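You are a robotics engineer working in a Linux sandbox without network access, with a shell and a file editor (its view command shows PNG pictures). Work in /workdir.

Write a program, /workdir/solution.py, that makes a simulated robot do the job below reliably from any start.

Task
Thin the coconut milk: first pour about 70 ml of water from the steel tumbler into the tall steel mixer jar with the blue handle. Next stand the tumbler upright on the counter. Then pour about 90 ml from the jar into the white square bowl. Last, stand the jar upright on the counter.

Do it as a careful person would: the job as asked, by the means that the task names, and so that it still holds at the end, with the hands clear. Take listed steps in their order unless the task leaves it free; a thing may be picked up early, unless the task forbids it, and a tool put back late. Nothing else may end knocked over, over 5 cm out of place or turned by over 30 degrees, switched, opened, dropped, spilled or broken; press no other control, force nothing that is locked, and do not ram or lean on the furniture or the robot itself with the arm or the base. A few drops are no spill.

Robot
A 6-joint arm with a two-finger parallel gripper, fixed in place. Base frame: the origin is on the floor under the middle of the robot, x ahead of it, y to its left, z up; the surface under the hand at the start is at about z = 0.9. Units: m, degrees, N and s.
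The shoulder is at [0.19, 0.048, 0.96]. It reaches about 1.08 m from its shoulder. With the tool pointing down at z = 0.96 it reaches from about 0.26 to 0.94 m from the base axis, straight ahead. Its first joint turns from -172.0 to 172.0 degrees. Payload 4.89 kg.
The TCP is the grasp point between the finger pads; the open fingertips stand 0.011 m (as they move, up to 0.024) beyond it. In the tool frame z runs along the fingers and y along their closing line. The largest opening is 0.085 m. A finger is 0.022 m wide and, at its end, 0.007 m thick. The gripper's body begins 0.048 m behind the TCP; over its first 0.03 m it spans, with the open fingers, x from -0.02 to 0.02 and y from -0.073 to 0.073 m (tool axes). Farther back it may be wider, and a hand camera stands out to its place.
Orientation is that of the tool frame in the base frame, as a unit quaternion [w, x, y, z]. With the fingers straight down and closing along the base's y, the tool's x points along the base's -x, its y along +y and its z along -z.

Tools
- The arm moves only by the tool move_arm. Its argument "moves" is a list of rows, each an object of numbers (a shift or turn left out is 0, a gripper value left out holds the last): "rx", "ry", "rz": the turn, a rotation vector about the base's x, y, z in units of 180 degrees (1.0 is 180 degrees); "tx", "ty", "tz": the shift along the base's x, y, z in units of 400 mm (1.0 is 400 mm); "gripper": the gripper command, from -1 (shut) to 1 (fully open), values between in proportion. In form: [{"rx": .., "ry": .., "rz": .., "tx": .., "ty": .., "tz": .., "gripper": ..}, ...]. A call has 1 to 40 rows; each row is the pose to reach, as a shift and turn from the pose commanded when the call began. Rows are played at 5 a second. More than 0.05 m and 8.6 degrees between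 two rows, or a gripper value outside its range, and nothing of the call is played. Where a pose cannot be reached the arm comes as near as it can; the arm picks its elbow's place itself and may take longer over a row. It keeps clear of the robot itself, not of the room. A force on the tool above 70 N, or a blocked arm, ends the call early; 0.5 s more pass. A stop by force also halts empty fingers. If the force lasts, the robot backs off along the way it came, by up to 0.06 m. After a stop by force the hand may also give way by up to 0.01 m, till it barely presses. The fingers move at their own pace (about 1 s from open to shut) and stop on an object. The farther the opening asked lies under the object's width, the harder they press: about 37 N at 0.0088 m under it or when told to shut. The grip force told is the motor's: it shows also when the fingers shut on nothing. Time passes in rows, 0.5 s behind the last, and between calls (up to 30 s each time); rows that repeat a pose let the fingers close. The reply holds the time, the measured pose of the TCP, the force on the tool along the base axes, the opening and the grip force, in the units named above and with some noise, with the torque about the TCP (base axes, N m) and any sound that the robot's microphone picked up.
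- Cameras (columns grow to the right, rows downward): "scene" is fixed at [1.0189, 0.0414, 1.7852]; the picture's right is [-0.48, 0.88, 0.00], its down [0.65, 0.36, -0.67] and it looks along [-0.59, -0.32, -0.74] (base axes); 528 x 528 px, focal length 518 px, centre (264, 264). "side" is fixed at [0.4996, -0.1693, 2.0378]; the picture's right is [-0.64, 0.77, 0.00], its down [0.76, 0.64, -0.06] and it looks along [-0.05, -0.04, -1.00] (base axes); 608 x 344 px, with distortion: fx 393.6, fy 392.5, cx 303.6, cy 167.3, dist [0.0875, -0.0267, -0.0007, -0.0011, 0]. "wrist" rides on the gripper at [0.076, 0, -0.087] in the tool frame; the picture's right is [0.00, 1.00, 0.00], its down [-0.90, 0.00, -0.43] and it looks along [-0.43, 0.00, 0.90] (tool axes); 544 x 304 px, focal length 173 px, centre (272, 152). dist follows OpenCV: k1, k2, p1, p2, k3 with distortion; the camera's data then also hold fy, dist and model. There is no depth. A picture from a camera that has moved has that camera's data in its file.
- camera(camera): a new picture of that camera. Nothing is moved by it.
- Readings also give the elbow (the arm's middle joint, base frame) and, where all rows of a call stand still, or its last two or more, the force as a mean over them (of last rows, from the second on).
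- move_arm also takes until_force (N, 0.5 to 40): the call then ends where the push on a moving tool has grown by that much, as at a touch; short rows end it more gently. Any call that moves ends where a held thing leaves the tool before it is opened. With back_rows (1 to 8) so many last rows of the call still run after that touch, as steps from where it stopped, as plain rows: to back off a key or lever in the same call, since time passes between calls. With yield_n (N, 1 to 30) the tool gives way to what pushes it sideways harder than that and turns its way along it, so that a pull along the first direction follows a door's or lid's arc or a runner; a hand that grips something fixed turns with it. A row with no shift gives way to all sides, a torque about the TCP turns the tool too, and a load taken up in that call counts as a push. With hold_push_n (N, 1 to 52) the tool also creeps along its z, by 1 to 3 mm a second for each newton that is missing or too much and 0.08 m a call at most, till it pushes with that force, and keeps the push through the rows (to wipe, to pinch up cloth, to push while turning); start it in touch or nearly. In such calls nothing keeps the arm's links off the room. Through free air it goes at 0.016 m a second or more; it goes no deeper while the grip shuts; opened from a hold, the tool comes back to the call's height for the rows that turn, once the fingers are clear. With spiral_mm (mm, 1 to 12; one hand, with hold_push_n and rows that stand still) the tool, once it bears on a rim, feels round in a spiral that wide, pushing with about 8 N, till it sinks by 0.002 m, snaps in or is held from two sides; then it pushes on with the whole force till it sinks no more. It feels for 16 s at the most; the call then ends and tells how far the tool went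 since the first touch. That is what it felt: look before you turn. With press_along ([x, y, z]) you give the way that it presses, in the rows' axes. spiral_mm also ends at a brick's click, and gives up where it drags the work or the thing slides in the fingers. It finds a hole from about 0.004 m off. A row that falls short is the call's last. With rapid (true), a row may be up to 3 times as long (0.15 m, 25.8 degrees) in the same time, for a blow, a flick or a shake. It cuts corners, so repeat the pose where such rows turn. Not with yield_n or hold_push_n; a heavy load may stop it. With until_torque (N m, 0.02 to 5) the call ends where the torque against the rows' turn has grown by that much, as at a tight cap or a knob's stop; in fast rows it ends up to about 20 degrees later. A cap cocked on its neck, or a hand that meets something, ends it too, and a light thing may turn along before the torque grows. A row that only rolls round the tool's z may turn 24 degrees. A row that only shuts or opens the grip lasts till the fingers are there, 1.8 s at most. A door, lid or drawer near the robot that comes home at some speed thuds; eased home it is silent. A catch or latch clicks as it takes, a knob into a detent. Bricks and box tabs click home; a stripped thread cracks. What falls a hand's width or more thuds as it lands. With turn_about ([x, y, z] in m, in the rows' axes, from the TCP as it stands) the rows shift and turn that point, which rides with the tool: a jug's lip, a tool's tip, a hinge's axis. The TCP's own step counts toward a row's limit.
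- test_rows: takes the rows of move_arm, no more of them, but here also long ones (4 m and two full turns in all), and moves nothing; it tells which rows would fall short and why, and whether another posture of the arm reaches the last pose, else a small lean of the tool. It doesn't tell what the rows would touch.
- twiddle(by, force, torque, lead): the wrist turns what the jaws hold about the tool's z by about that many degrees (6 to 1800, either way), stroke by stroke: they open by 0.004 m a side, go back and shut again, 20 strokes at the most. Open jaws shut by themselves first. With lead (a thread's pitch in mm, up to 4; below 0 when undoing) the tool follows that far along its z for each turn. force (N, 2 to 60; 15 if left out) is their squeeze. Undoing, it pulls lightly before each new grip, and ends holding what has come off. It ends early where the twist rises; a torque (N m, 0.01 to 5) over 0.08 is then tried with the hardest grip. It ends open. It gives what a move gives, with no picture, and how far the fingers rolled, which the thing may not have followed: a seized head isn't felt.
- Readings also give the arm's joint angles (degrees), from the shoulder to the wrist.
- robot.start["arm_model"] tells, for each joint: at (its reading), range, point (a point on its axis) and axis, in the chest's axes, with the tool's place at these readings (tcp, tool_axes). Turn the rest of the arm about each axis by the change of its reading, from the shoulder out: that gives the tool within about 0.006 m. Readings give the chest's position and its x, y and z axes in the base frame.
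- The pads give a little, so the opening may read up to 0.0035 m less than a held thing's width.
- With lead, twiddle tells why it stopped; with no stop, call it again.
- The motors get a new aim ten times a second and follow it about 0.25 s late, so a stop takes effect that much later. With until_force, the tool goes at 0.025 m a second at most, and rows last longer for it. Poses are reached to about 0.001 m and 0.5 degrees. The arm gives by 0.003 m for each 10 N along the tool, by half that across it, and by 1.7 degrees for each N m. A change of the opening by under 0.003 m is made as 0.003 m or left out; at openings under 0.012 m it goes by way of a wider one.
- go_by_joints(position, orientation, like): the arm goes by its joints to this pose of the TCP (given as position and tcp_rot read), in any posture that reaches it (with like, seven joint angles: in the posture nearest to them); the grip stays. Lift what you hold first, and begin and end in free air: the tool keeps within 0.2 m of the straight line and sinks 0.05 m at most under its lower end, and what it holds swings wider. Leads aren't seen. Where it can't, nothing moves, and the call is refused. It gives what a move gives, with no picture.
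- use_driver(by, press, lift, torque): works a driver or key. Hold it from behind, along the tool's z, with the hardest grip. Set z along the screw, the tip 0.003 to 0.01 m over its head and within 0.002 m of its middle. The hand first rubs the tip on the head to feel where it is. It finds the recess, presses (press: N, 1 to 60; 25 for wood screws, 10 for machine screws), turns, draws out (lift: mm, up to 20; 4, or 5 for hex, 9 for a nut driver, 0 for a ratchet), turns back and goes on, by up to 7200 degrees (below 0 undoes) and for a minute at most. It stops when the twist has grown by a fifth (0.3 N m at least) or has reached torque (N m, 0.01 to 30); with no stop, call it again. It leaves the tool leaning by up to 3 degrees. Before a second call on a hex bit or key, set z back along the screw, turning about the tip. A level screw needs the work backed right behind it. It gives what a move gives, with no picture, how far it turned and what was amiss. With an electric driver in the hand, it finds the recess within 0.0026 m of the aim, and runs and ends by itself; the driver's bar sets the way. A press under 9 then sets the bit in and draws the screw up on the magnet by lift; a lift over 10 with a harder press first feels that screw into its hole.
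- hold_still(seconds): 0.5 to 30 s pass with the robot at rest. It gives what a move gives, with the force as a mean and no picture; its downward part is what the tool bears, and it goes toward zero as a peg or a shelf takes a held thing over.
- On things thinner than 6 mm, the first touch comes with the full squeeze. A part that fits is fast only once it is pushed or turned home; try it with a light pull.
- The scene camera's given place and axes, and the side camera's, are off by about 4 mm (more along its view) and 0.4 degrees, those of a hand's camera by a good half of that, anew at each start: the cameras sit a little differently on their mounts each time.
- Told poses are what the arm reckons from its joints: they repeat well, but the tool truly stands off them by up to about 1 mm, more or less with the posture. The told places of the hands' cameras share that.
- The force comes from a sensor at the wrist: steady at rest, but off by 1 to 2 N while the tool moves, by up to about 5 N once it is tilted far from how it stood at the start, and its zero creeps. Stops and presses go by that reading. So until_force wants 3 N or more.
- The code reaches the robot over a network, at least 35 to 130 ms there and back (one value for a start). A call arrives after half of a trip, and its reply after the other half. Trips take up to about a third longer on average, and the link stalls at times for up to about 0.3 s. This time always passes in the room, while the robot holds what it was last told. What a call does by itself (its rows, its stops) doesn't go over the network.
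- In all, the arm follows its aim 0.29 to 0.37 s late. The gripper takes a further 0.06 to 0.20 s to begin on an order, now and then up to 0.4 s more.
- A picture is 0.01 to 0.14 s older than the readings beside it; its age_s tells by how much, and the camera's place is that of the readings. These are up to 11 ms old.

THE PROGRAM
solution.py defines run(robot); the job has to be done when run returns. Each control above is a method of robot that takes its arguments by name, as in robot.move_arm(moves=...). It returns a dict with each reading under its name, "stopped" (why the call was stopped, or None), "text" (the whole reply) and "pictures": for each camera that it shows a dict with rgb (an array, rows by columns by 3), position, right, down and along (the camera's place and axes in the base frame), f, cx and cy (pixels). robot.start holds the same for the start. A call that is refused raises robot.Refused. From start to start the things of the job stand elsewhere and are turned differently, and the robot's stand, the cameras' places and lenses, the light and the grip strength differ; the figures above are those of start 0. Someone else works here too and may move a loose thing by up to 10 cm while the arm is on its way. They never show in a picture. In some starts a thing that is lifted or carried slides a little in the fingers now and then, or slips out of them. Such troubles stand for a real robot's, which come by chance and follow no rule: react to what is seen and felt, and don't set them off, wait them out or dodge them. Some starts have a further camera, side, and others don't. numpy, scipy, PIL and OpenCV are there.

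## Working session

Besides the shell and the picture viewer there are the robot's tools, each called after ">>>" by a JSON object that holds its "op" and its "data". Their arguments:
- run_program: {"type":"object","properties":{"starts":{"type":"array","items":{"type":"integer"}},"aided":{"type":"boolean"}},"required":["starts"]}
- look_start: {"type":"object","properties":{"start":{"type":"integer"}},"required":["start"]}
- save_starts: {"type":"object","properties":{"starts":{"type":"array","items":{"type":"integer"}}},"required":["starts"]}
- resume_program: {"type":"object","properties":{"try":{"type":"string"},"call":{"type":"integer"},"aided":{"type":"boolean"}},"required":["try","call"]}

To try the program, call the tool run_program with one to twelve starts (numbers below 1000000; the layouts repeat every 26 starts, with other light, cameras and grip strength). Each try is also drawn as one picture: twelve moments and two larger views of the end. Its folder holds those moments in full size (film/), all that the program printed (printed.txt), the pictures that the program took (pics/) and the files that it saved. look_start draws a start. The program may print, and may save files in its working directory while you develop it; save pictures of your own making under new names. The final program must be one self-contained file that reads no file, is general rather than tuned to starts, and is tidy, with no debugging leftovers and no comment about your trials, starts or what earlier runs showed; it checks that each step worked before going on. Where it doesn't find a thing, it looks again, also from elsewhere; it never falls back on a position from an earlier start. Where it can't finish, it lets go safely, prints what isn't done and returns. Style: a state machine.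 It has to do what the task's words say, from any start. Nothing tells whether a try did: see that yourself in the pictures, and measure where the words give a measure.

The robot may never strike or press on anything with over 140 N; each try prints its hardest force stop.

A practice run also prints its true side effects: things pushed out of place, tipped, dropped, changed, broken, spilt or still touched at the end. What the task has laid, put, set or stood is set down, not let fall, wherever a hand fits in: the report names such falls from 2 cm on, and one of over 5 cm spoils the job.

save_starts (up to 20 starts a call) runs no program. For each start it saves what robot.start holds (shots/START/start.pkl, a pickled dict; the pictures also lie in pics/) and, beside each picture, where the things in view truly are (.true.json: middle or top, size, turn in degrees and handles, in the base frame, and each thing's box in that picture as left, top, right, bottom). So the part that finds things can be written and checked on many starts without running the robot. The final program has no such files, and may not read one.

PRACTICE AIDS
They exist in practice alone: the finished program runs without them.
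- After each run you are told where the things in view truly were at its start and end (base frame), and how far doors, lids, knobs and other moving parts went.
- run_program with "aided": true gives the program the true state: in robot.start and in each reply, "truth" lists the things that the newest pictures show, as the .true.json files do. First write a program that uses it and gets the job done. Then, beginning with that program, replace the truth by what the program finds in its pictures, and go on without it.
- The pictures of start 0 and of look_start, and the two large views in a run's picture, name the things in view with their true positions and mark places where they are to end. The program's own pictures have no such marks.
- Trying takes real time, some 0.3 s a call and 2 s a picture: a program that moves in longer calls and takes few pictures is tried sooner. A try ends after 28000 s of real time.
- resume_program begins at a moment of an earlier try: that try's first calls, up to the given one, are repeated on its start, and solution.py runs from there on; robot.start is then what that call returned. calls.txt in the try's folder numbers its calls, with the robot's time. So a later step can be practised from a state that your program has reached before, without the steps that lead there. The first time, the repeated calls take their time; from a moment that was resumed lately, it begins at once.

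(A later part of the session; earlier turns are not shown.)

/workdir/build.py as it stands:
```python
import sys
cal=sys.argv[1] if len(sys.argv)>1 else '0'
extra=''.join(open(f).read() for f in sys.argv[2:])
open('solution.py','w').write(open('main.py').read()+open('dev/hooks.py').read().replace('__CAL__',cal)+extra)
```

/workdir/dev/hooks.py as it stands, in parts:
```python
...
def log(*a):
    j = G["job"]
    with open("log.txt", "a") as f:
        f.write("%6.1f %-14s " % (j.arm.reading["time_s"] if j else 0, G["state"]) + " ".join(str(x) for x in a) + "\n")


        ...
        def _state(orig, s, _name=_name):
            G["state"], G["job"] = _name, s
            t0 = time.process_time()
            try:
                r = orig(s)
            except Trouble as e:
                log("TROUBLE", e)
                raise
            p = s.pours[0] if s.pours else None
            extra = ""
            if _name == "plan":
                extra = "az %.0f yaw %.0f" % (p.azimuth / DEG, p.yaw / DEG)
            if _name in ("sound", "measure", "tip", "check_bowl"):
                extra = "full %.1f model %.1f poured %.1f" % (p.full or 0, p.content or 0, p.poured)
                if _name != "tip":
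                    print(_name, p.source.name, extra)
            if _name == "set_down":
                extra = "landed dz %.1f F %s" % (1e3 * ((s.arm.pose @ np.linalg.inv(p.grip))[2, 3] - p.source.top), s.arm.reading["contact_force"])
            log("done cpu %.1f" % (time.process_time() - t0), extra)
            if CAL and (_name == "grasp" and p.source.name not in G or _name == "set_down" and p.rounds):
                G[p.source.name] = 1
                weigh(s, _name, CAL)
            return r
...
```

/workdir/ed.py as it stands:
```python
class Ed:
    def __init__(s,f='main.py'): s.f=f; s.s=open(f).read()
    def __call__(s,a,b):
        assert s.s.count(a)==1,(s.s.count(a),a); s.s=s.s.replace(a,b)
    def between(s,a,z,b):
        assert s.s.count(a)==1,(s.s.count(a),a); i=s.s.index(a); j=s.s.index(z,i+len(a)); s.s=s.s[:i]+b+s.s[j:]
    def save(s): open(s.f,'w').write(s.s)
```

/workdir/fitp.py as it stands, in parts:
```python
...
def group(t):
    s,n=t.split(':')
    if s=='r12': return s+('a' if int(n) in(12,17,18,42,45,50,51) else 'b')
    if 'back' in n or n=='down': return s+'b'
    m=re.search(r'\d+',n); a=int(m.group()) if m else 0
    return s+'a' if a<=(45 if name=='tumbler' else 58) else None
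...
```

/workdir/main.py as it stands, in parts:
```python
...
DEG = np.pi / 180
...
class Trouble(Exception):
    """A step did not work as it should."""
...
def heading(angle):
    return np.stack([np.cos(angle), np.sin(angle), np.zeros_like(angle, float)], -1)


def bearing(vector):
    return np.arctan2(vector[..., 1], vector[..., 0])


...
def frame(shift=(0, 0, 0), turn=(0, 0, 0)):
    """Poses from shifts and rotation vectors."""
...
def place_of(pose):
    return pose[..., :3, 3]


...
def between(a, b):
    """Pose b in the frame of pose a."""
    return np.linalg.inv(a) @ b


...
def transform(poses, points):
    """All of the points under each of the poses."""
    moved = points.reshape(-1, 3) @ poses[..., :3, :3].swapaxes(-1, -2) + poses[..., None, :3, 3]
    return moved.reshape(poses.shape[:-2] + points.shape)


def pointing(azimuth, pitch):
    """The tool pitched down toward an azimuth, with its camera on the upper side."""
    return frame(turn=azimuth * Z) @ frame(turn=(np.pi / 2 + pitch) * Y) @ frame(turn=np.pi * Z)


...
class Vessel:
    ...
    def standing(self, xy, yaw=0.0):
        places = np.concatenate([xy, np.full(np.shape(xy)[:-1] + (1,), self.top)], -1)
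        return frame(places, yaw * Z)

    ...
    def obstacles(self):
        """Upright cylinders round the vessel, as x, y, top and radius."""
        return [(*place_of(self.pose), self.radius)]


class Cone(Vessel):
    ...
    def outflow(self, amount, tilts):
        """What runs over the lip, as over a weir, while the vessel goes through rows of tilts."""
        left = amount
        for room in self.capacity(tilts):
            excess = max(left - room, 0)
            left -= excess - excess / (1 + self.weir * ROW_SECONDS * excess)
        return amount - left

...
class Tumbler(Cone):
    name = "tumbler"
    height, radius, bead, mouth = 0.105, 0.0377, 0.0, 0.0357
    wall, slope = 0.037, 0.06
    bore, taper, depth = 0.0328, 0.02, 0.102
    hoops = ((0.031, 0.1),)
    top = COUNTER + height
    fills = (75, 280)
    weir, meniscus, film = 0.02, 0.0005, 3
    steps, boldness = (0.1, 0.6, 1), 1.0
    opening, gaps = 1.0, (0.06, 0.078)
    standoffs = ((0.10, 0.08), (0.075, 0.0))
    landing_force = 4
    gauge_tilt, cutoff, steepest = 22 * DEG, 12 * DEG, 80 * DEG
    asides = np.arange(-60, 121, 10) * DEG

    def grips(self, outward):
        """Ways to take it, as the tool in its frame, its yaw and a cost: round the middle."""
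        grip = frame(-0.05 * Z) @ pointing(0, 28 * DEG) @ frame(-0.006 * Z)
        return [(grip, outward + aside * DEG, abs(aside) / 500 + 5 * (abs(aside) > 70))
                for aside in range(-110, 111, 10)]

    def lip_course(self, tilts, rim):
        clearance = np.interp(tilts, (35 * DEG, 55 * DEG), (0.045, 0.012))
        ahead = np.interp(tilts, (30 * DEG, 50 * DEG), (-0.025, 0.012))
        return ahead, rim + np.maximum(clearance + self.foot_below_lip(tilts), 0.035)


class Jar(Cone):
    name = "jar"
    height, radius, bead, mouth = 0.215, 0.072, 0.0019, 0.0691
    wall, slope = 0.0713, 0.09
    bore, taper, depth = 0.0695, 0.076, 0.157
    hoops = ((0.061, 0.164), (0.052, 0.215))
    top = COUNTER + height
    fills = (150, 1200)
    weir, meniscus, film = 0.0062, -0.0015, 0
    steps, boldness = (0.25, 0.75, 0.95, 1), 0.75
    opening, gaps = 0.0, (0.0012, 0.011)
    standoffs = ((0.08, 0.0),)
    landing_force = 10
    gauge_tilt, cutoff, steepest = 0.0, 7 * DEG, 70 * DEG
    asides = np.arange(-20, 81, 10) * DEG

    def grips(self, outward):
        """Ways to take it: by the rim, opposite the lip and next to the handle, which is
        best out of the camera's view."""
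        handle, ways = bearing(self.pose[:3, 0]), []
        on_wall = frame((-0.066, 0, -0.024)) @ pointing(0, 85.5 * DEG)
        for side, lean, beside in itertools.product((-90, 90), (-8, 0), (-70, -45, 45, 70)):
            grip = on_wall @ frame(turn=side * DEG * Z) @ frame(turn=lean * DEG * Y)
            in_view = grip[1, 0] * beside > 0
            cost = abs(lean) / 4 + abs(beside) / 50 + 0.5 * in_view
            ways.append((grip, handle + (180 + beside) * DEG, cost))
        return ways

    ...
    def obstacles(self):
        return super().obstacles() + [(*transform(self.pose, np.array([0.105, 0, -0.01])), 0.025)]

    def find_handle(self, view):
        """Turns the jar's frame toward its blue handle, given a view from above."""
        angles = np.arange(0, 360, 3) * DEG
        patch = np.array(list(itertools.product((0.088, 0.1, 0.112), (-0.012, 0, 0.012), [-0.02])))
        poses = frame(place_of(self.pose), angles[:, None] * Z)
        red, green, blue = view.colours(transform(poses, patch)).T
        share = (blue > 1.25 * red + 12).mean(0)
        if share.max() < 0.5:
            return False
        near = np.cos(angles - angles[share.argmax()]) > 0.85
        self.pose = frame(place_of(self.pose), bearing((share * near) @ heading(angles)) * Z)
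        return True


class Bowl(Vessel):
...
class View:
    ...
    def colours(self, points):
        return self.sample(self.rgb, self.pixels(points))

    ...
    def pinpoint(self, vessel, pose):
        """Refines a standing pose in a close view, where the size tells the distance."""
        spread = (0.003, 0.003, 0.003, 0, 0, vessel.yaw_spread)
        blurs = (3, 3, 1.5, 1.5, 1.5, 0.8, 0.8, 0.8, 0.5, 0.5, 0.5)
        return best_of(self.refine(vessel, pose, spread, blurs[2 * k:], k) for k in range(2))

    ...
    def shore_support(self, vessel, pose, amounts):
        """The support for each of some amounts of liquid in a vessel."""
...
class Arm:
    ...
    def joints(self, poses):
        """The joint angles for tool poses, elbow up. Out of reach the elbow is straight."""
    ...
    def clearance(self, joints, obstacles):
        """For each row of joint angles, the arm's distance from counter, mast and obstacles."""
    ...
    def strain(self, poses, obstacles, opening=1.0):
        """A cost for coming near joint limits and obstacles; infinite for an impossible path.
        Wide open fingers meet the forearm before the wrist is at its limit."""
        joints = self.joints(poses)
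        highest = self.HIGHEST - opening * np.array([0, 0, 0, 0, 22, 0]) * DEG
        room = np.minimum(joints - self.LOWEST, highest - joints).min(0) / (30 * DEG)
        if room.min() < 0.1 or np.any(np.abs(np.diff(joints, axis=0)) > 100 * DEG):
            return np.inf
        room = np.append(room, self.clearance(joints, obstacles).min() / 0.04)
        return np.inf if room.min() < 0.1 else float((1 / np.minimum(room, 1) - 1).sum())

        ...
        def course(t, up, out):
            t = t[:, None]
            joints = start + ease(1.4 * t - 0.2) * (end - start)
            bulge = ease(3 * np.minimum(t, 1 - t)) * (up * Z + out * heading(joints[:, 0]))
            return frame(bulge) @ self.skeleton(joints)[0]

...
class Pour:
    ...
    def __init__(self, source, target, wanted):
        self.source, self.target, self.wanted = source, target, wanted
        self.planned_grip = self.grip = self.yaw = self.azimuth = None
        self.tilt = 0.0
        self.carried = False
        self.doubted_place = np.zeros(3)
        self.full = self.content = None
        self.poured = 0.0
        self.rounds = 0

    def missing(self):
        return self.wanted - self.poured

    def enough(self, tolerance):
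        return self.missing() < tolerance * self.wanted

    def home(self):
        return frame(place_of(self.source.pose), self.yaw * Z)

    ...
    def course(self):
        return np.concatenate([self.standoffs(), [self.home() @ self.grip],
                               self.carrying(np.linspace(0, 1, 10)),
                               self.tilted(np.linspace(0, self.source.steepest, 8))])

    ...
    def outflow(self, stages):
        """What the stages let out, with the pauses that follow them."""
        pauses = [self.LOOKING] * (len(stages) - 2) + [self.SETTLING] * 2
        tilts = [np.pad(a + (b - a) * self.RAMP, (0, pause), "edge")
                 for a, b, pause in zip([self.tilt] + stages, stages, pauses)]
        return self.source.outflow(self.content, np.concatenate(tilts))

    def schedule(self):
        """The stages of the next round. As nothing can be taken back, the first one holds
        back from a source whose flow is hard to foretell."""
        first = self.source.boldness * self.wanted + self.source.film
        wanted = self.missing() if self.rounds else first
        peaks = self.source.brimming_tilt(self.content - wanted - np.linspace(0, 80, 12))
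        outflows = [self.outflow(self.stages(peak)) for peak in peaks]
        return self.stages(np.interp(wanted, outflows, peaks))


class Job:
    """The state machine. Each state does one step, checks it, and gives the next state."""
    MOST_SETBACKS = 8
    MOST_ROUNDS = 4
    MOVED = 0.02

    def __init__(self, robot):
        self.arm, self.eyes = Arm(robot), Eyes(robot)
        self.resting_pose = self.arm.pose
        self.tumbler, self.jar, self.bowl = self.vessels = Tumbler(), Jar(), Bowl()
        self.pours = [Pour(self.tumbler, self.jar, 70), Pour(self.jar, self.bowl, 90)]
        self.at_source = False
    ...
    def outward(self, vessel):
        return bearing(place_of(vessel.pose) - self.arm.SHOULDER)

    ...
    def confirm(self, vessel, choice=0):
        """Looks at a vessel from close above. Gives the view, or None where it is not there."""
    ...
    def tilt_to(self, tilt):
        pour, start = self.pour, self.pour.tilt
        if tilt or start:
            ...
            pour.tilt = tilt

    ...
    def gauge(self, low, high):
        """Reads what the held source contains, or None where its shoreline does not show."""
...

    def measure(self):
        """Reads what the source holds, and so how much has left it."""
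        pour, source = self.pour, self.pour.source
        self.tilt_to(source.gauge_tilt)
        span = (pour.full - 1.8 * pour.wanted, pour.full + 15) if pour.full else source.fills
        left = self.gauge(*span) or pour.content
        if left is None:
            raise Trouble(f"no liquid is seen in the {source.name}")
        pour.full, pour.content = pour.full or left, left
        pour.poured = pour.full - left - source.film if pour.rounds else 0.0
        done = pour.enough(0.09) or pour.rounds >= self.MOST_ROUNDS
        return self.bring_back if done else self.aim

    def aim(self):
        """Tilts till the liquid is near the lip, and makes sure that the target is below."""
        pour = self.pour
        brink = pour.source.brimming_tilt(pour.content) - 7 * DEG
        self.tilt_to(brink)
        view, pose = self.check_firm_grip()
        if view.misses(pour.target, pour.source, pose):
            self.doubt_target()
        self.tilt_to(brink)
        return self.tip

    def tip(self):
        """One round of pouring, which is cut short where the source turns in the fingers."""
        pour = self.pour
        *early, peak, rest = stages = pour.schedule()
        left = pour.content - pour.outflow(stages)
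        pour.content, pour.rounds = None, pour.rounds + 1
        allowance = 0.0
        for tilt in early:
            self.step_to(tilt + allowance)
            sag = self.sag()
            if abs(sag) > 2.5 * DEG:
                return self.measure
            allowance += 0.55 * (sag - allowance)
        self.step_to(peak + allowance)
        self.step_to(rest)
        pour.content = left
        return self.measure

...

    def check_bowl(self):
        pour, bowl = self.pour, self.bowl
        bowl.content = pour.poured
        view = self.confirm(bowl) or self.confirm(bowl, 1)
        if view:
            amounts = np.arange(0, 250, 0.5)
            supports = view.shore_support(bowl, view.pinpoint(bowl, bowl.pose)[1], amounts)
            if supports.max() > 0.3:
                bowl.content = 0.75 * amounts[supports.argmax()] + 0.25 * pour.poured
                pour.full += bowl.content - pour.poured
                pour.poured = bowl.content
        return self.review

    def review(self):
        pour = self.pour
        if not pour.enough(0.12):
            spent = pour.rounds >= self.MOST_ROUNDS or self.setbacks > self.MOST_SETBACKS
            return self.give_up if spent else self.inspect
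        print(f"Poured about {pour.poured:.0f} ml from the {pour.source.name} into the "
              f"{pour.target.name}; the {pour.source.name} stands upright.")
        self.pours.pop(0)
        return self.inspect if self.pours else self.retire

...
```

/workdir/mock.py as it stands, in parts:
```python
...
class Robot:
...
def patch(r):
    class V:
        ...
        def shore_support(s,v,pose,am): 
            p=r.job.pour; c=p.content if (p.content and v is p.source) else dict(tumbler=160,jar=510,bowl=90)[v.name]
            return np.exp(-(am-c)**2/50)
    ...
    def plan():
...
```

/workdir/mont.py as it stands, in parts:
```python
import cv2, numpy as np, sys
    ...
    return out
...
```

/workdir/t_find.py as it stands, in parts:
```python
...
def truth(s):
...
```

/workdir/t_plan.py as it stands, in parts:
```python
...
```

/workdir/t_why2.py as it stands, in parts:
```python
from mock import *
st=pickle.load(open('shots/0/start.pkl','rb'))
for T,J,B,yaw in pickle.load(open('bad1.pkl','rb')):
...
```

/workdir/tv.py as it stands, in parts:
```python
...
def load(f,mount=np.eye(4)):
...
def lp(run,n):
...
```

```bash
cd /workdir && cat > t_handle.py <<'E'
from tv import *
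import re
from t_find import truth
angles = np.arange(0, 360, 3) * DEG
for run in sorted(glob.glob('runs/03*')+glob.glob('runs/029*')+glob.glob('runs/022*')+glob.glob('runs/01[89]*')):
    run=run[5:]; s=int(run.split('start')[1])
    ns=[int(m.group(1)) for m in re.finditer(r'inspect +#(\d+) sight jar moved \d\d?\.\d',open(f'runs/{run}/log.txt').read())]
    for n in ns[:1] if run!='032_start78' else ns:
        w=lp(run,n+1); v=load(f'runs/{run}/p{n:03d}_*',w.o['mount']); J=Jar(); J.pose=w.o['vessels']['jar']
        if J.pose is None: continue
        yaw=truth(s%26)['jar'][1]
        poses = frame(place_of(J.pose), angles[:, None] * Z); out=[]
        for patch in (np.array(list(itertools.product((0.088, 0.1, 0.112), (-0.012, 0, 0.012), [-0.02]))), np.mgrid[84:125:4,-18:19:3,-20:-19].reshape(3,-1).T/1000):
            red, green, blue = v.colours(transform(poses, patch)).T
            for test in ((blue > 1.25 * red + 12),(blue > 1.15 * red + 12)&(blue-green>green-red)):
                share=test.mean(0); near = np.cos(angles - angles[share.argmax()]) > 0.85
                out.append('%.2f/%.2f %+4.0f'%(share.max(),share[~near].max(),(bearing((share * near) @ heading(angles))/DEG-yaw+180)%360-180))
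        print(run.ljust(12),n,'  |  '.join(out), J.find_handle(v))
E
python3 t_handle.py
```

```text
018_start12  1 1.00/0.00   +1  |  1.00/0.00   +1  |  0.66/0.00   +0  |  0.67/0.00   +0 True
018_start13  1 1.00/0.00   +0  |  1.00/0.00   +0  |  0.64/0.00   +0  |  0.66/0.00   +0 True
018_start14  1 1.00/0.00   +1  |  1.00/0.00   +1  |  0.69/0.00   +1  |  0.70/0.00   +1 True
018_start15  1 1.00/0.00   -0  |  1.00/0.00   -0  |  0.65/0.00   +0  |  0.66/0.00   +0 True
019_start0   2 0.78/0.00   -1  |  0.78/0.00   -1  |  0.39/0.00   -0  |  0.43/0.00   -1 True
019_start1   2 1.00/0.00   -0  |  1.00/0.00   -0  |  0.74/0.00   -0  |  0.78/0.00   -0 True
019_start2   2 0.78/0.00   +1  |  0.78/0.00   +1  |  0.47/0.00   +0  |  0.51/0.00   +0 True
019_start9   2 1.00/0.00   +0  |  1.00/0.00   +0  |  0.63/0.00   -0  |  0.65/0.00   -0 True
022_start12  1 1.00/0.00   +1  |  1.00/0.00   +1  |  0.65/0.00   +1  |  0.66/0.00   +1 True
022_start15  1 1.00/0.00   -1  |  1.00/0.00   -0  |  0.67/0.00   +0  |  0.68/0.00   +0 True
022_start5   1 1.00/0.00   +1  |  1.00/0.00   +0  |  0.58/0.00   +0  |  0.57/0.00   +0 True
022_start6   1 1.00/0.00   +1  |  1.00/0.00   +1  |  0.73/0.00   +1  |  0.79/0.00   +1 True
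022_start8   1 1.00/0.00   +0  |  1.00/0.00   +0  |  0.69/0.00   +0  |  0.70/0.00   +0 True
029_start27  1 1.00/0.00   +0  |  1.00/0.00   +0  |  0.68/0.00   -0  |  0.69/0.00   -0 True
029_start29  1 1.00/0.00   +0  |  1.00/0.00   +0  |  0.70/0.00   +0  |  0.71/0.00   +0 True
029_start30  1 1.00/0.00   +0  |  1.00/0.00   +0  |  0.57/0.00   +0  |  0.60/0.00   +0 True
029_start31  1 1.00/0.00   -0  |  1.00/0.00   -0  |  0.66/0.00   -0  |  0.66/0.00   -0 True
029_start33  1 1.00/0.00   +1  |  1.00/0.00   +1  |  0.66/0.00   +0  |  0.67/0.00   +0 True
029_start38  1 1.00/0.00   +1  |  1.00/0.00   +1  |  0.67/0.00   +1  |  0.69/0.00   +0 True
029_start40  1 1.00/0.00   +1  |  1.00/0.00   +1  |  0.78/0.00   +1  |  0.81/0.00   +1 True
029_start41  1 1.00/0.00   -0  |  1.00/0.00   +0  |  0.62/0.00   -0  |  0.63/0.00   -0 True
030_start52  1 0.78/0.00   +0  |  0.78/0.00   -0  |  0.29/0.00   +0  |  0.31/0.00   -0 True
030_start54  1 0.67/0.00   -1  |  0.67/0.00   -1  |  0.34/0.00   -0  |  0.36/0.00   -0 True
030_start55  1 1.00/0.00   +0  |  1.00/0.00   +1  |  0.65/0.00   +0  |  0.69/0.00   +0 True
030_start57  1 1.00/0.00   -0  |  1.00/0.00   -0  |  0.66/0.00   -0  |  0.68/0.00   -0 True
030_start58  1 1.00/0.00   +1  |  1.00/0.00   +1  |  0.69/0.00   +1  |  0.70/0.00   +1 True
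030_start60  1 1.00/0.00   -0  |  1.00/0.00   -0  |  0.67/0.00   +0  |  0.69/0.00   +0 True
030_start61  1 1.00/0.00   +0  |  1.00/0.00   +0  |  0.66/0.00   +1  |  0.69/0.00   +0 True
030_start62  1 1.00/0.00   +0  |  1.00/0.00   +0  |  0.67/0.00   +0  |  0.69/0.00   +0 True
030_start63  1 1.00/0.00   +0  |  1.00/0.00   +0  |  0.66/0.00   -0  |  0.66/0.00   -0 True
030_start64  1 1.00/0.00   +1  |  1.00/0.00   +1  |  0.67/0.00   +0  |  0.70/0.00   +0 True
030_start65  1 1.00/0.00   +0  |  1.00/0.00   -0  |  0.64/0.00   +0  |  0.66/0.00   +0 True
030_start66  1 1.00/0.00   +1  |  1.00/0.00   +0  |  0.70/0.00   +1  |  0.70/0.00   +1 True
031_start29  1 1.00/0.00   -0  |  1.00/0.00   +0  |  0.70/0.00   -0  |  0.71/0.00   +0 True
031_start33  1 1.00/0.00   +1  |  1.00/0.00   +1  |  0.63/0.00   +0  |  0.66/0.00   +0 True
031_start38  1 1.00/0.00   +1  |  1.00/0.00   +1  |  0.66/0.00   +1  |  0.68/0.00   +1 True
031_start41  1 1.00/0.00   -0  |  1.00/0.00   +0  |  0.61/0.00   -0  |  0.63/0.00   -0 True
031_start54  1 0.67/0.00   -0  |  0.67/0.00   -1  |  0.33/0.00   -0  |  0.39/0.00   -0 True
031_start55  1 1.00/0.00   +0  |  1.00/0.00   +1  |  0.64/0.00   +0  |  0.69/0.00   +0 True
031_start57  1 1.00/0.00   -0  |  1.00/0.00   -0  |  0.66/0.00   +0  |  0.68/0.00   +0 True
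031_start61  1 1.00/0.00   +0  |  1.00/0.00   +0  |  0.67/0.00   +1  |  0.69/0.00   +1 True
031_start62  1 1.00/0.00   +0  |  1.00/0.00   +0  |  0.67/0.00   +0  |  0.68/0.00   +0 True
031_start63  1 1.00/0.00   +0  |  1.00/0.00   +0  |  0.66/0.00   -0  |  0.66/0.00   -0 True
031_start65  1 1.00/0.00   +0  |  1.00/0.00   -0  |  0.63/0.00   +0  |  0.66/0.00   +0 True
031_start66  1 1.00/0.00   +1  |  1.00/0.00   +1  |  0.69/0.00   +1  |  0.71/0.00   +1 True
032_start33  1 1.00/0.00   +1  |  1.00/0.00   +1  |  0.64/0.00   +0  |  0.66/0.00   +0 True
032_start54  1 0.67/0.00   -0  |  0.67/0.00   -1  |  0.32/0.00   -0  |  0.38/0.00   -0 True
032_start61  1 1.00/0.00   +0  |  1.00/0.00   +0  |  0.67/0.00   +1  |  0.69/0.00   +1 True
032_start63  1 1.00/0.00   +0  |  1.00/0.00   +0  |  0.66/0.00   -0  |  0.66/0.00   -0 True
032_start78  1 0.44/0.00   +1  |  0.67/0.00   -0  |  0.27/0.00   +1  |  0.33/0.00   +0 False
032_start78  2 0.44/0.00   +1  |  0.67/0.00   +0  |  0.26/0.00   +1  |  0.31/0.00   +0 False
032_start78  6 0.33/0.00   -4  |  0.56/0.00   -3  |  0.18/0.00   -2  |  0.24/0.00   -2 False
032_start78  7 0.33/0.00   +1  |  0.67/0.00   -0  |  0.24/0.00   +1  |  0.31/0.00   +0 False
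032_start78  11 0.78/0.00   -2  |  0.78/0.00   -2  |  0.31/0.00   -2  |  0.33/0.00   -2 True
032_start78  12 0.44/0.00   +1  |  0.67/0.00   -0  |  0.25/0.00   +1  |  0.33/0.00   +0 False
032_start78  16 0.56/0.00   -2  |  0.67/0.00   -3  |  0.24/0.00   -2  |  0.27/0.00   -3 True
032_start78  17 0.33/0.00   +1  |  0.56/0.00   -0  |  0.24/0.00   +1  |  0.30/0.00   +0 False
032_start78  21 0.44/0.00   -3  |  0.67/0.00   -2  |  0.20/0.00   -1  |  0.24/0.00   -2 False
032_start78  26 0.56/0.00   -3  |  0.67/0.00   -3  |  0.22/0.00   -2  |  0.27/0.00   -2 True
032_start78  27 0.44/0.00   +1  |  0.56/0.00   -0  |  0.24/0.00   +1  |  0.31/0.00   +0 False
032_start78  31 0.56/0.00   -2  |  0.67/0.00   -3  |  0.22/0.00   -2  |  0.27/0.00   -2 True
032_start78  32 0.56/0.00   +1  |  0.78/0.00   -0  |  0.25/0.00   +1  |  0.34/0.00   +0 True
032_start79  1 1.00/0.00   +0  |  1.00/0.00   -0  |  0.71/0.00   -0  |  0.71/0.00   -0 True
032_start82  1 1.00/0.00   -0  |  1.00/0.00   -0  |  0.62/0.00   +0  |  0.65/0.00   +0 True
032_start84  1 1.00/0.00   +0  |  1.00/0.00   +0  |  0.69/0.00   +1  |  0.71/0.00   +1 True
032_start86  1 1.00/0.00   -0  |  1.00/0.00   -0  |  0.69/0.00   -0  |  0.69/0.00   -0 True
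032_start88  1 1.00/0.00   +0  |  1.00/0.00   +0  |  0.69/0.00   +1  |  0.69/0.00   +1 True
032_start91  1 1.00/0.00   +0  |  1.00/0.00   +0  |  0.66/0.00   +0  |  0.69/0.00   +1 True
032_start93  1 1.00/0.00   +0  |  1.00/0.00   +0  |  0.60/0.00   -0  |  0.63/0.00   -0 True
```

```bash
cd /workdir && cp main.py main_v32.py && cat > _a.py <<'E'
from ed import Ed
rep=Ed('main.py')
rep('''        """Turns the jar's frame toward its blue handle, given a view from above."""''','''        """Turns the jar's frame toward its blue handle, given a view from above. Glare may
        leave only the handle's edges blue."""''')
rep('''        patch = np.array(list(itertools.product((0.088, 0.1, 0.112), (-0.012, 0, 0.012), [-0.02])))
''','''        patch = np.mgrid[84:125:4, -18:19:3, -20:-19].reshape(3, -1).T / 1000
''')
rep('''        share = (blue > 1.25 * red + 12).mean(0)
        if share.max() < 0.5:''','''        share = ((blue > 1.15 * red + 12) & (blue - green > green - red)).mean(0)
        if share.max() < 0.08:''')
rep("weir, meniscus, film = 0.02, 0.0005, 3","weir, meniscus, film = 0.02, 0.0008, 3")
rep("weir, meniscus, film = 0.0062, -0.0015, 0","weir, meniscus, film = 0.0058, -0.0015, 0")
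rep("(0.25, 0.75, 0.95, 1), 0.75","(0.25, 0.75, 0.95, 1), 0.82")
rep("for side, lean, beside in itertools.product((-90, 90), (-8, 0), (-70, -45, 45, 70)):","for side, lean, beside in itertools.product((-90, 90), (-8, -4, 0), (-70, -45, 45, 70)):")
rep('''        """The stages of the next round. As nothing can be taken back, the first one holds
        back from a source whose flow is hard to foretell."""
        first = self.source.boldness * self.wanted + self.source.film
        wanted = self.missing() if self.rounds else first
''','''        """The stages of the next round. As nothing can be taken back, it aims at less than
        is missing where the source's flow is hard to foretell."""
        wanted = self.source.boldness * self.missing() + (0 if self.rounds else self.source.film)
''')
rep('''        room = np.append(room, self.clearance(joints, obstacles).min() / 0.04)
''','''        spare_reach = (self.UPPER + self.FORE) * (1 - np.cos(joints[:, 2].min() / 2))
        room = np.append(room, (spare_reach / 0.06, self.clearance(joints, obstacles).min() / 0.04))
''')
rep('''        """A cost for coming near joint limits and obstacles; infinite for an impossible path.
        Wide open fingers meet the forearm before the wrist is at its limit."""''','''        """A cost for coming near joint limits, full stretch and obstacles; infinite for an
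        impossible path. Wide open fingers meet the forearm before the wrist is at its limit."""''')
rep("self.full = self.content = None","self.full = self.content = self.expected = None")
rep.between('''    def measure(self):''','''    def aim(self):''','''    def measure(self):
        """Reads what the source holds, and so how much has left it. The content that the next
        round is planned for leans toward the expected one, to make up for a bias in the model."""
        pour, source = self.pour, self.pour.source
        self.tilt_to(source.gauge_tilt)
        span = (pour.full - 1.8 * pour.wanted, pour.full + 15) if pour.full else source.fills
        left = self.gauge(*span) or pour.expected
        if left is None:
            raise Trouble(f"no liquid is seen in the {source.name}")
        pour.full = pour.full or left
        pour.content = 0.6 * left + 0.4 * (pour.expected or left)
        pour.poured = pour.full - left - source.film if pour.rounds else 0.0
        done = pour.enough(0.085) or pour.rounds >= self.MOST_ROUNDS
        return self.bring_back if done else self.aim

''')
rep('''        left = pour.content - pour.outflow(stages)
        pour.content, pour.rounds = None, pour.rounds + 1
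''','''        expected = pour.content - pour.outflow(stages)
        pour.content, pour.expected, pour.rounds = None, None, pour.rounds + 1
''')
rep('''        pour.content = left
        return self.measure''','''        pour.expected = expected
        return self.measure''')
rep.between('''    def check_bowl(self):''','''    def review(self):''','''    def check_bowl(self):
        """Reads what has arrived in the bowl, and weighs that against what has left the jar."""
        pour, bowl = self.pour, self.bowl
        bowl.content = pour.poured
        view = self.confirm(bowl) or self.confirm(bowl, 1)
        if view:
            amounts = np.arange(0, 250, 0.5)
            supports = view.shore_support(bowl, view.pinpoint(bowl, bowl.pose)[1], amounts)
            if supports.max() > 0.3:
                bowl.content = amounts[supports.argmax()]
                pour.correct(bowl.content)
        return self.review

''')
rep('''    def home(self):''','''    def correct(self, arrived):
        """Takes in a reading of the target's content."""
        if self.content is None:
            self.content, self.poured = self.full - arrived, arrived
        correction = 0.7 * (arrived - self.poured)
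        self.full, self.poured = self.full + correction, self.poured + correction

    def home(self):''')
rep("MOST_ROUNDS = 4","MOST_ROUNDS = 7")
rep.save()
rep=Ed('mock.py')
rep("c=p.content if (p.content and v is p.source)","c=p.expected if (p.expected and v is p.source)")
rep.save()
rep=Ed('dev/hooks.py')
rep("p.content or 0","p.content or p.expected or 0")
rep.save()
E
python3 _a.py; python3 mock.py 0 1 2 3 4 5 6 7 8 9 10 11 12 13 14 15; python3 t_plan.py 1 150 0 & python3 t_plan.py 2 150 0.04; wait
```

```text
0 t 172 calls 59 pics 47 cpu 0.8 ['tumbler az  -20 turn   12 strain 1.52', 'jar az   49 turn   89 strain 0.41'] []
1 t 172 calls 59 pics 47 cpu 0.8 ['tumbler az  -20 turn    5 strain 0.41', 'jar az   60 turn   32 strain 1.10'] []
2 t 179 calls 59 pics 47 cpu 0.9 ['tumbler az   24 turn   18 strain 1.07', 'jar az   49 turn  101 strain 0.41'] []
3 t 169 calls 58 pics 47 cpu 0.8 ['tumbler az  -18 turn    6 strain 0.37', 'jar az   60 turn   90 strain 1.10'] []
4 t 176 calls 59 pics 47 cpu 0.8 ['tumbler az   47 turn   29 strain 0.87', 'jar az   64 turn   71 strain 0.87'] []
5 t 181 calls 59 pics 47 cpu 0.8 ['tumbler az   17 turn   69 strain 4.06', 'jar az   53 turn   78 strain 0.25'] []
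6 t 178 calls 59 pics 47 cpu 0.8 ['tumbler az   22 turn    2 strain 0.98', 'jar az   74 turn  156 strain 2.05'] []
7 t 172 calls 59 pics 47 cpu 0.8 ['tumbler az   17 turn   -9 strain 0.91', 'jar az   49 turn  -86 strain 0.41'] []
8 t 174 calls 59 pics 47 cpu 0.8 ['tumbler az   28 turn   11 strain 0.93', 'jar az   64 turn   74 strain 0.87'] []
9 t 172 calls 59 pics 47 cpu 0.8 ['tumbler az  -28 turn   24 strain 3.59', 'jar az   49 turn   90 strain 0.41'] []
10 t 175 calls 59 pics 47 cpu 0.8 ['tumbler az  -15 turn    8 strain 0.62', 'jar az   57 turn  -37 strain 2.01'] []
11 t 164 calls 59 pics 47 cpu 0.9 ['tumbler az   21 turn   -1 strain 0.79', 'jar az   53 turn    7 strain 0.25'] []
12 t 173 calls 59 pics 47 cpu 0.8 ['tumbler az  -26 turn   27 strain 3.24', 'jar az   49 turn   85 strain 0.41'] []
13 t 188 calls 61 pics 47 cpu 0.7 ['tumbler az  -24 turn    1 strain 0.95', 'jar az   56 turn  167 strain 2.01'] []
14 t 177 calls 59 pics 45 cpu 0.8 ['tumbler az  -10 turn   42 strain 4.23', 'jar az   53 turn   87 strain 0.25'] []
15 t 184 calls 61 pics 47 cpu 0.8 ['tumbler az  -28 turn   -0 strain 2.01', 'jar az   64 turn  175 strain 0.94'] []
14 tumbler [ 0.73 -0.61] [ 0.52 -0.46] [ 0.841 -0.083] -40
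54 tumbler [ 0.68 -0.62] [ 0.45 -0.51] [ 0.791 -0.133] -61
63 tumbler [ 0.56 -0.79] [ 0.36 -0.15] [ 0.741 -0.133] 142
72 tumbler [ 0.67 -0.66] [ 0.47 -0.49] [ 0.791 -0.183] 108
4 [ 1.3  2.8  4.3 10.4]
0 [1.2 2.3 3.3 5.6]
```

```bash
cd /workdir && mkdir -p /tmp/old && cp main_v32.py /tmp/old/main.py && cp mock.py t_plan.py /tmp/old/ && (python3 /tmp/old/t_plan.py 2 150 0.04 > /tmp/old.txt & python3 t_plan.py 3 200 0.06; wait; echo OLD; cat /tmp/old.txt); python3 - <<'E'
import sys; sys.path.insert(0,'/workdir')
from t_find import truth
import numpy as np
for s in range(16):
    T=truth(s); B=T['bowl'][0][:2]; print(s,B,'T-B',(T['tumbler'][0][:2]-B).round(3),'J-B',(T['jar'][0][:2]-B).round(3),'T-J %.2f'%np.linalg.norm(T['tumbler'][0][:2]-T['jar'][0][:2]))
E
```

```text
7 tumbler [ 0.62 -0.85] [ 0.48 -0.56] [ 0.791 -0.183] -110
19 tumbler [ 0.58 -0.87] [ 0.45 -0.41] [ 0.841 -0.183] 125
53 tumbler [ 0.63 -0.78] [ 0.54 -0.58] [ 0.791 -0.183] -157
66 tumbler [ 0.74 -0.85] [ 0.53 -0.19] [ 0.841 -0.183] 2
87 tumbler [ 0.73 -0.76] [ 0.5  -0.31] [ 0.841 -0.133] 3
106 tumbler [ 0.74 -0.87] [ 0.47 -0.56] [ 0.841 -0.183] -106
120 tumbler [ 0.68 -0.84] [ 0.53 -0.37] [ 0.791 -0.183] 92
135 tumbler [ 0.59 -0.61] [ 0.4  -0.51] [ 0.741 -0.133] 2
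142 tumbler [ 0.63 -0.54] [ 0.37 -0.47] [ 0.741 -0.133] 68
144 tumbler [ 0.3  -0.78] [ 0.42 -0.33] [ 0.741 -0.183] -16
145 tumbler [ 0.35 -0.76] [ 0.35 -0.52] [ 0.741 -0.183] 34
197 tumbler [ 0.29 -0.53] [ 0.54 -0.6 ] [ 0.741 -0.183] 135
198 tumbler [ 0.41 -0.62] [ 0.62 -0.57] [ 0.791 -0.183] -73
13 [ 1.3  3.   5.5 12.1]
OLD
14 tumbler [ 0.73 -0.61] [ 0.52 -0.46] [ 0.841 -0.083] -40
54 tumbler [ 0.68 -0.62] [ 0.45 -0.51] [ 0.791 -0.133] -61
63 tumbler [ 0.56 -0.79] [ 0.36 -0.15] [ 0.741 -0.133] 142
72 tumbler [ 0.67 -0.66] [ 0.47 -0.49] [ 0.791 -0.183] 108
4 [ 0.9  2.6  3.7 10.4]
0 [ 0.741 -0.133] T-B [-0.254 -0.423] J-B [-0.284 -0.101] T-J 0.32
1 [ 0.791 -0.133] T-B [-0.221 -0.577] J-B [-0.263 -0.255] T-J 0.32
2 [ 0.741 -0.133] T-B [-0.182 -0.55 ] J-B [-0.293 -0.057] T-J 0.51
3 [ 0.791 -0.133] T-B [-0.231 -0.557] J-B [-0.251 -0.243] T-J 0.31
4 [ 0.791 -0.083] T-B [-0.244 -0.539] J-B [-0.31  -0.013] T-J 0.53
5 [ 0.741 -0.083] T-B [-0.318 -0.623] J-B [-0.29  -0.011] T-J 0.61
6 [ 0.841 -0.083] T-B [-0.26  -0.542] J-B [-0.23  -0.353] T-J 0.19
7 [ 0.741 -0.133] T-B [-0.157 -0.38 ] J-B [-0.318 -0.209] T-J 0.23
8 [ 0.791 -0.083] T-B [-0.252 -0.549] J-B [-0.288 -0.099] T-J 0.45
9 [ 0.741 -0.133] T-B [-0.359 -0.469] J-B [-0.221 -0.225] T-J 0.28
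10 [ 0.841 -0.183] T-B [-0.285 -0.49 ] J-B [-0.236 -0.2  ] T-J 0.29
11 [ 0.741 -0.083] T-B [-0.164 -0.495] J-B [-0.275 -0.145] T-J 0.37
12 [ 0.741 -0.133] T-B [-0.393 -0.43 ] J-B [-0.274 -0.158] T-J 0.30
13 [ 0.791 -0.183] T-B [-0.174 -0.611] J-B [-0.236 -0.288] T-J 0.33
14 [ 0.741 -0.083] T-B [-0.341 -0.543] J-B [-0.287 -0.06 ] T-J 0.49
15 [ 0.791 -0.083] T-B [-0.326 -0.567] J-B [-0.342 -0.354] T-J 0.21
```

```bash
cd /workdir && cat > t_bad.py <<'E'
from mock import *
st=pickle.load(open('shots/0/start.pkl','rb'))
for T,J,B,yaw in pickle.load(open('bad2.pkl','rb'))+pickle.load(open('bad3.pkl','rb')):
    world=dict(tumbler=Tumbler().standing(T,0.),jar=Jar().standing(J,yaw*DEG),bowl=Bowl().standing(B,-79*DEG))
    r=Robot(st,world); patch(r); r.job=j=M.Job(r)
    for v in j.vessels: v.pose=world[v.name]
    p=j.pour; ob=j.obstacles(but=p.source); pick=[];pick2=[];tilt=[]
    try: j.plan(); ok='OK'
    except Trouble: ok='--'
    side = np.sign(j.outward(p.target) - j.outward(j.tumbler))
    for g,y,c in p.source.grips(j.outward(p.source)):
        p.grip,p.yaw,p.azimuth=g,y,y
        if j.arm.strain(p.course()[:4],ob)<np.inf: pick.append(round((y-j.outward(p.source))/DEG))
        if j.arm.strain(p.course()[:4],[])<np.inf: pick2.append(round((y-j.outward(p.source))/DEG))
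    for a in range(-120,121,10):
        p.azimuth=j.outward(p.target)+a*DEG
        if j.arm.strain(p.course()[-8:],ob)<np.inf: tilt.append(a)
    print(ok,T.round(2),J.round(2),round(yaw),side,'pick',pick,'free',pick2,'tilt',tilt)
E
python3 t_bad.py
```

```text
-- [ 0.73 -0.61] [ 0.52 -0.46] -40 -1.0 pick [] free [-50, -40, -30, 10, 20, 30, 40, 50, 60] tilt [-50, -40, -30, 0, 10, 20, 30, 40, 50, 60, 70, 80, 90]
-- [ 0.68 -0.62] [ 0.45 -0.51] -61 -1.0 pick [] free [-50, -40, -30, 10, 20, 30, 40, 50, 60] tilt [-50, -40, -30, 0, 10, 20, 30, 40, 50, 60, 70, 80, 90, 100]
-- [ 0.56 -0.79] [ 0.36 -0.15] 142 1.0 pick [] free [-50, -40, -30, 10, 20, 30, 40, 50] tilt [-120, -110, -100, -40, -10, 0, 40, 60, 70, 80, 90, 100, 110, 120]
-- [ 0.67 -0.66] [ 0.47 -0.49] 108 -1.0 pick [] free [-50, -40, -30, 10, 20, 30, 40, 50, 60] tilt [-50, -40, -30, 0, 10, 20, 30, 40, 50, 60, 70, 80, 90, 100]
-- [ 0.62 -0.85] [ 0.48 -0.56] -110 1.0 pick [] free [10, 20] tilt [-50, -40, -30, 0, 10, 20, 30, 40, 50, 60, 70, 80, 90]
-- [ 0.58 -0.87] [ 0.45 -0.41] 125 1.0 pick [] free [10, 20] tilt [-120, -110, -50, -40, -30, 0, 10, 20, 30, 40, 50, 60, 70, 80, 90, 100, 110]
-- [ 0.63 -0.78] [ 0.54 -0.58] -157 1.0 pick [] free [-40, -30, 10, 20, 30, 40] tilt [60, 70, 80]
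-- [ 0.74 -0.85] [ 0.53 -0.19] 2 1.0 pick [] free [] tilt [-120, -110, -50, -40, -30, 0, 10, 20, 30, 40, 50, 60, 70, 80, 90, 100, 110, 120]
-- [ 0.73 -0.76] [ 0.5  -0.31] 3 1.0 pick [] free [10, 20, 30] tilt [-120, -110, -50, -40, -30, 0, 10, 20, 30, 40, 50, 60, 70, 80, 90, 100, 110, 120]
-- [ 0.74 -0.87] [ 0.47 -0.56] -106 -1.0 pick [] free [] tilt [-50, -40, -30, 0, 10, 20, 30, 40, 50, 60, 70, 80, 90]
-- [ 0.68 -0.84] [ 0.53 -0.37] 92 1.0 pick [] free [] tilt [-110, -50, -40, -30, 0, 10, 20, 30, 40, 50, 60, 70, 80, 90, 100]
-- [ 0.59 -0.61] [ 0.4  -0.51] 2 -1.0 pick [] free [-50, -40, -30, 10, 20, 30, 40, 50, 60, 70] tilt [-110, -50, -40, -30, 0, 10, 20, 30, 40, 50, 60, 70, 100]
-- [ 0.63 -0.54] [ 0.37 -0.47] 68 -1.0 pick [] free [-50, -40, -30, 10, 20, 30, 40, 50, 60, 70, 80] tilt [-120, -110, -50, -40, -30, 0, 10, 20, 30, 40, 50, 60, 70, 80, 110]
-- [ 0.3  -0.78] [ 0.42 -0.33] -16 1.0 pick [] free [-50, -40, -30] tilt [-120, -110, -50, -40, -30, 0, 10, 20, 30, 40, 50, 60, 70, 80, 90, 100, 110, 120]
-- [ 0.35 -0.76] [ 0.35 -0.52] 34 1.0 pick [] free [-50, -40, -30, 10] tilt [-110, -50, -40, -30, 0, 10, 20, 30, 50, 60, 70, 100]
-- [ 0.29 -0.53] [ 0.54 -0.6 ] 135 1.0 pick [-50, -40, -30, 0] free [-110, -50, -40, -30, 0] tilt []
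-- [ 0.41 -0.62] [ 0.62 -0.57] -73 1.0 pick [-50, -40, -30, 10, 20, 90] free [-50, -40, -30, 10, 20, 90] tilt []
```

```bash
cd /workdir && for P in "40,0.040" "46,0.034"; do cat > _a.py <<E
import main
from main import *
def grips(self, outward):
    return [(frame(-d * Z) @ pointing(0, p * DEG) @ frame(-0.006 * Z), outward + aside * DEG, abs(aside) / 500 + 5 * (abs(aside) > 70)+10*(p>28))
                for aside in range(-110, 111, 10) for p,d in ((28,.05),($P))]
Tumbler.grips=grips
exec(open('t_bad.py').read())
E
python3 _a.py | cut -c1-90; echo; done
```

```text
-- [ 0.73 -0.61] [ 0.52 -0.46] -40 -1.0 pick [] free [-50, -50, -40, -40, -30, -30, -20, 1
-- [ 0.68 -0.62] [ 0.45 -0.51] -61 -1.0 pick [] free [-60, -50, -50, -40, -40, -30, -30, -
-- [ 0.56 -0.79] [ 0.36 -0.15] 142 1.0 pick [] free [-50, -40, -40, -30, -30, -20, 10, 10,
-- [ 0.67 -0.66] [ 0.47 -0.49] 108 -1.0 pick [] free [-50, -50, -40, -40, -30, -30, -20, 1
-- [ 0.62 -0.85] [ 0.48 -0.56] -110 1.0 pick [] free [10, 20] tilt [-90, -80, -70, -60, 50
-- [ 0.58 -0.87] [ 0.45 -0.41] 125 1.0 pick [] free [10, 20] tilt [-120, -110, -100, -90, 
-- [ 0.63 -0.78] [ 0.54 -0.58] -157 1.0 pick [] free [-40, -30, -20, 10, 10, 20, 20, 30, 3
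-- [ 0.74 -0.85] [ 0.53 -0.19] 2 1.0 pick [] free [] tilt [-120, -110, -100, -90, -80, -70
-- [ 0.73 -0.76] [ 0.5  -0.31] 3 1.0 pick [] free [10, 20, 30] tilt [-120, -110, -100, -90
-- [ 0.74 -0.87] [ 0.47 -0.56] -106 -1.0 pick [] free [] tilt [-90, -80, -70, -60, -50, 40
-- [ 0.68 -0.84] [ 0.53 -0.37] 92 1.0 pick [] free [] tilt [-110, -100, -90, -80, -70, -60
-- [ 0.59 -0.61] [ 0.4  -0.51] 2 -1.0 pick [] free [-80, -70, -60, -50, -50, -40, -40, -30
OK [ 0.63 -0.54] [ 0.37 -0.47] 68 -1.0 pick [-80, -70, 80] free [-80, -70, -60, -50, -50, 
OK [ 0.3  -0.78] [ 0.42 -0.33] -16 1.0 pick [-80, -70, -60, -50, -40, -30, -20, 0] free [-
OK [ 0.35 -0.76] [ 0.35 -0.52] 34 1.0 pick [20] free [-80, -70, -60, -50, -50, -40, -40, -
-- [ 0.29 -0.53] [ 0.54 -0.6 ] 135 1.0 pick [-90, -80, -70, -60, -50, -50, -40, -40, -30, 
-- [ 0.41 -0.62] [ 0.62 -0.57] -73 1.0 pick [-60, -50, -50, -40, -40, -30, -30, -20, 0, 10

-- [ 0.73 -0.61] [ 0.52 -0.46] -40 -1.0 pick [] free [-50, -50, -40, -40, -30, -30, -20, 1
-- [ 0.68 -0.62] [ 0.45 -0.51] -61 -1.0 pick [] free [-60, -50, -50, -40, -40, -30, -30, -
-- [ 0.56 -0.79] [ 0.36 -0.15] 142 1.0 pick [] free [-50, -40, -30, -30, -20, 10, 10, 20, 
-- [ 0.67 -0.66] [ 0.47 -0.49] 108 -1.0 pick [] free [-50, -50, -40, -40, -30, -30, -20, 1
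-- [ 0.62 -0.85] [ 0.48 -0.56] -110 1.0 pick [] free [10, 20] tilt [-90, -80, -70, 60, 70,
-- [ 0.58 -0.87] [ 0.45 -0.41] 125 1.0 pick [] free [10, 20] tilt [-120, -110, -100, -90, 
-- [ 0.63 -0.78] [ 0.54 -0.58] -157 1.0 pick [] free [-40, -30, 10, 20, 30, 40] tilt []
-- [ 0.74 -0.85] [ 0.53 -0.19] 2 1.0 pick [] free [] tilt [-120, -110, -100, -90, -80, -70
-- [ 0.73 -0.76] [ 0.5  -0.31] 3 1.0 pick [] free [10, 20, 30] tilt [-120, -110, -100, -90
-- [ 0.74 -0.87] [ 0.47 -0.56] -106 -1.0 pick [] free [] tilt [-90, -80, -70, -60, 60, 70,
-- [ 0.68 -0.84] [ 0.53 -0.37] 92 1.0 pick [] free [] tilt [-110, -100, -90, -80, -70, -60
-- [ 0.59 -0.61] [ 0.4  -0.51] 2 -1.0 pick [] free [-70, -60, -50, -50, -40, -40, -30, -30
OK [ 0.63 -0.54] [ 0.37 -0.47] 68 -1.0 pick [-80, -70, -60] free [-80, -70, -60, -50, -50,
OK [ 0.3  -0.78] [ 0.42 -0.33] -16 1.0 pick [-70, -60, -50, -40, -30, -20, 0, 10] free [-7
OK [ 0.35 -0.76] [ 0.35 -0.52] 34 1.0 pick [20, 70] free [-70, -60, -50, -50, -40, -40, -3
-- [ 0.29 -0.53] [ 0.54 -0.6 ] 135 1.0 pick [-90, -80, -70, -60, -50, -50, -40, -40, -30, 
-- [ 0.41 -0.62] [ 0.62 -0.57] -73 1.0 pick [-60, -50, -50, -40, -40, -30, -30, -20, 0, 10
```

```bash
cd /workdir && python3 build.py 0; df -h /workdir | tail -1
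```

```text
/dev/vda        252G  4.8G   77G   6% /
```

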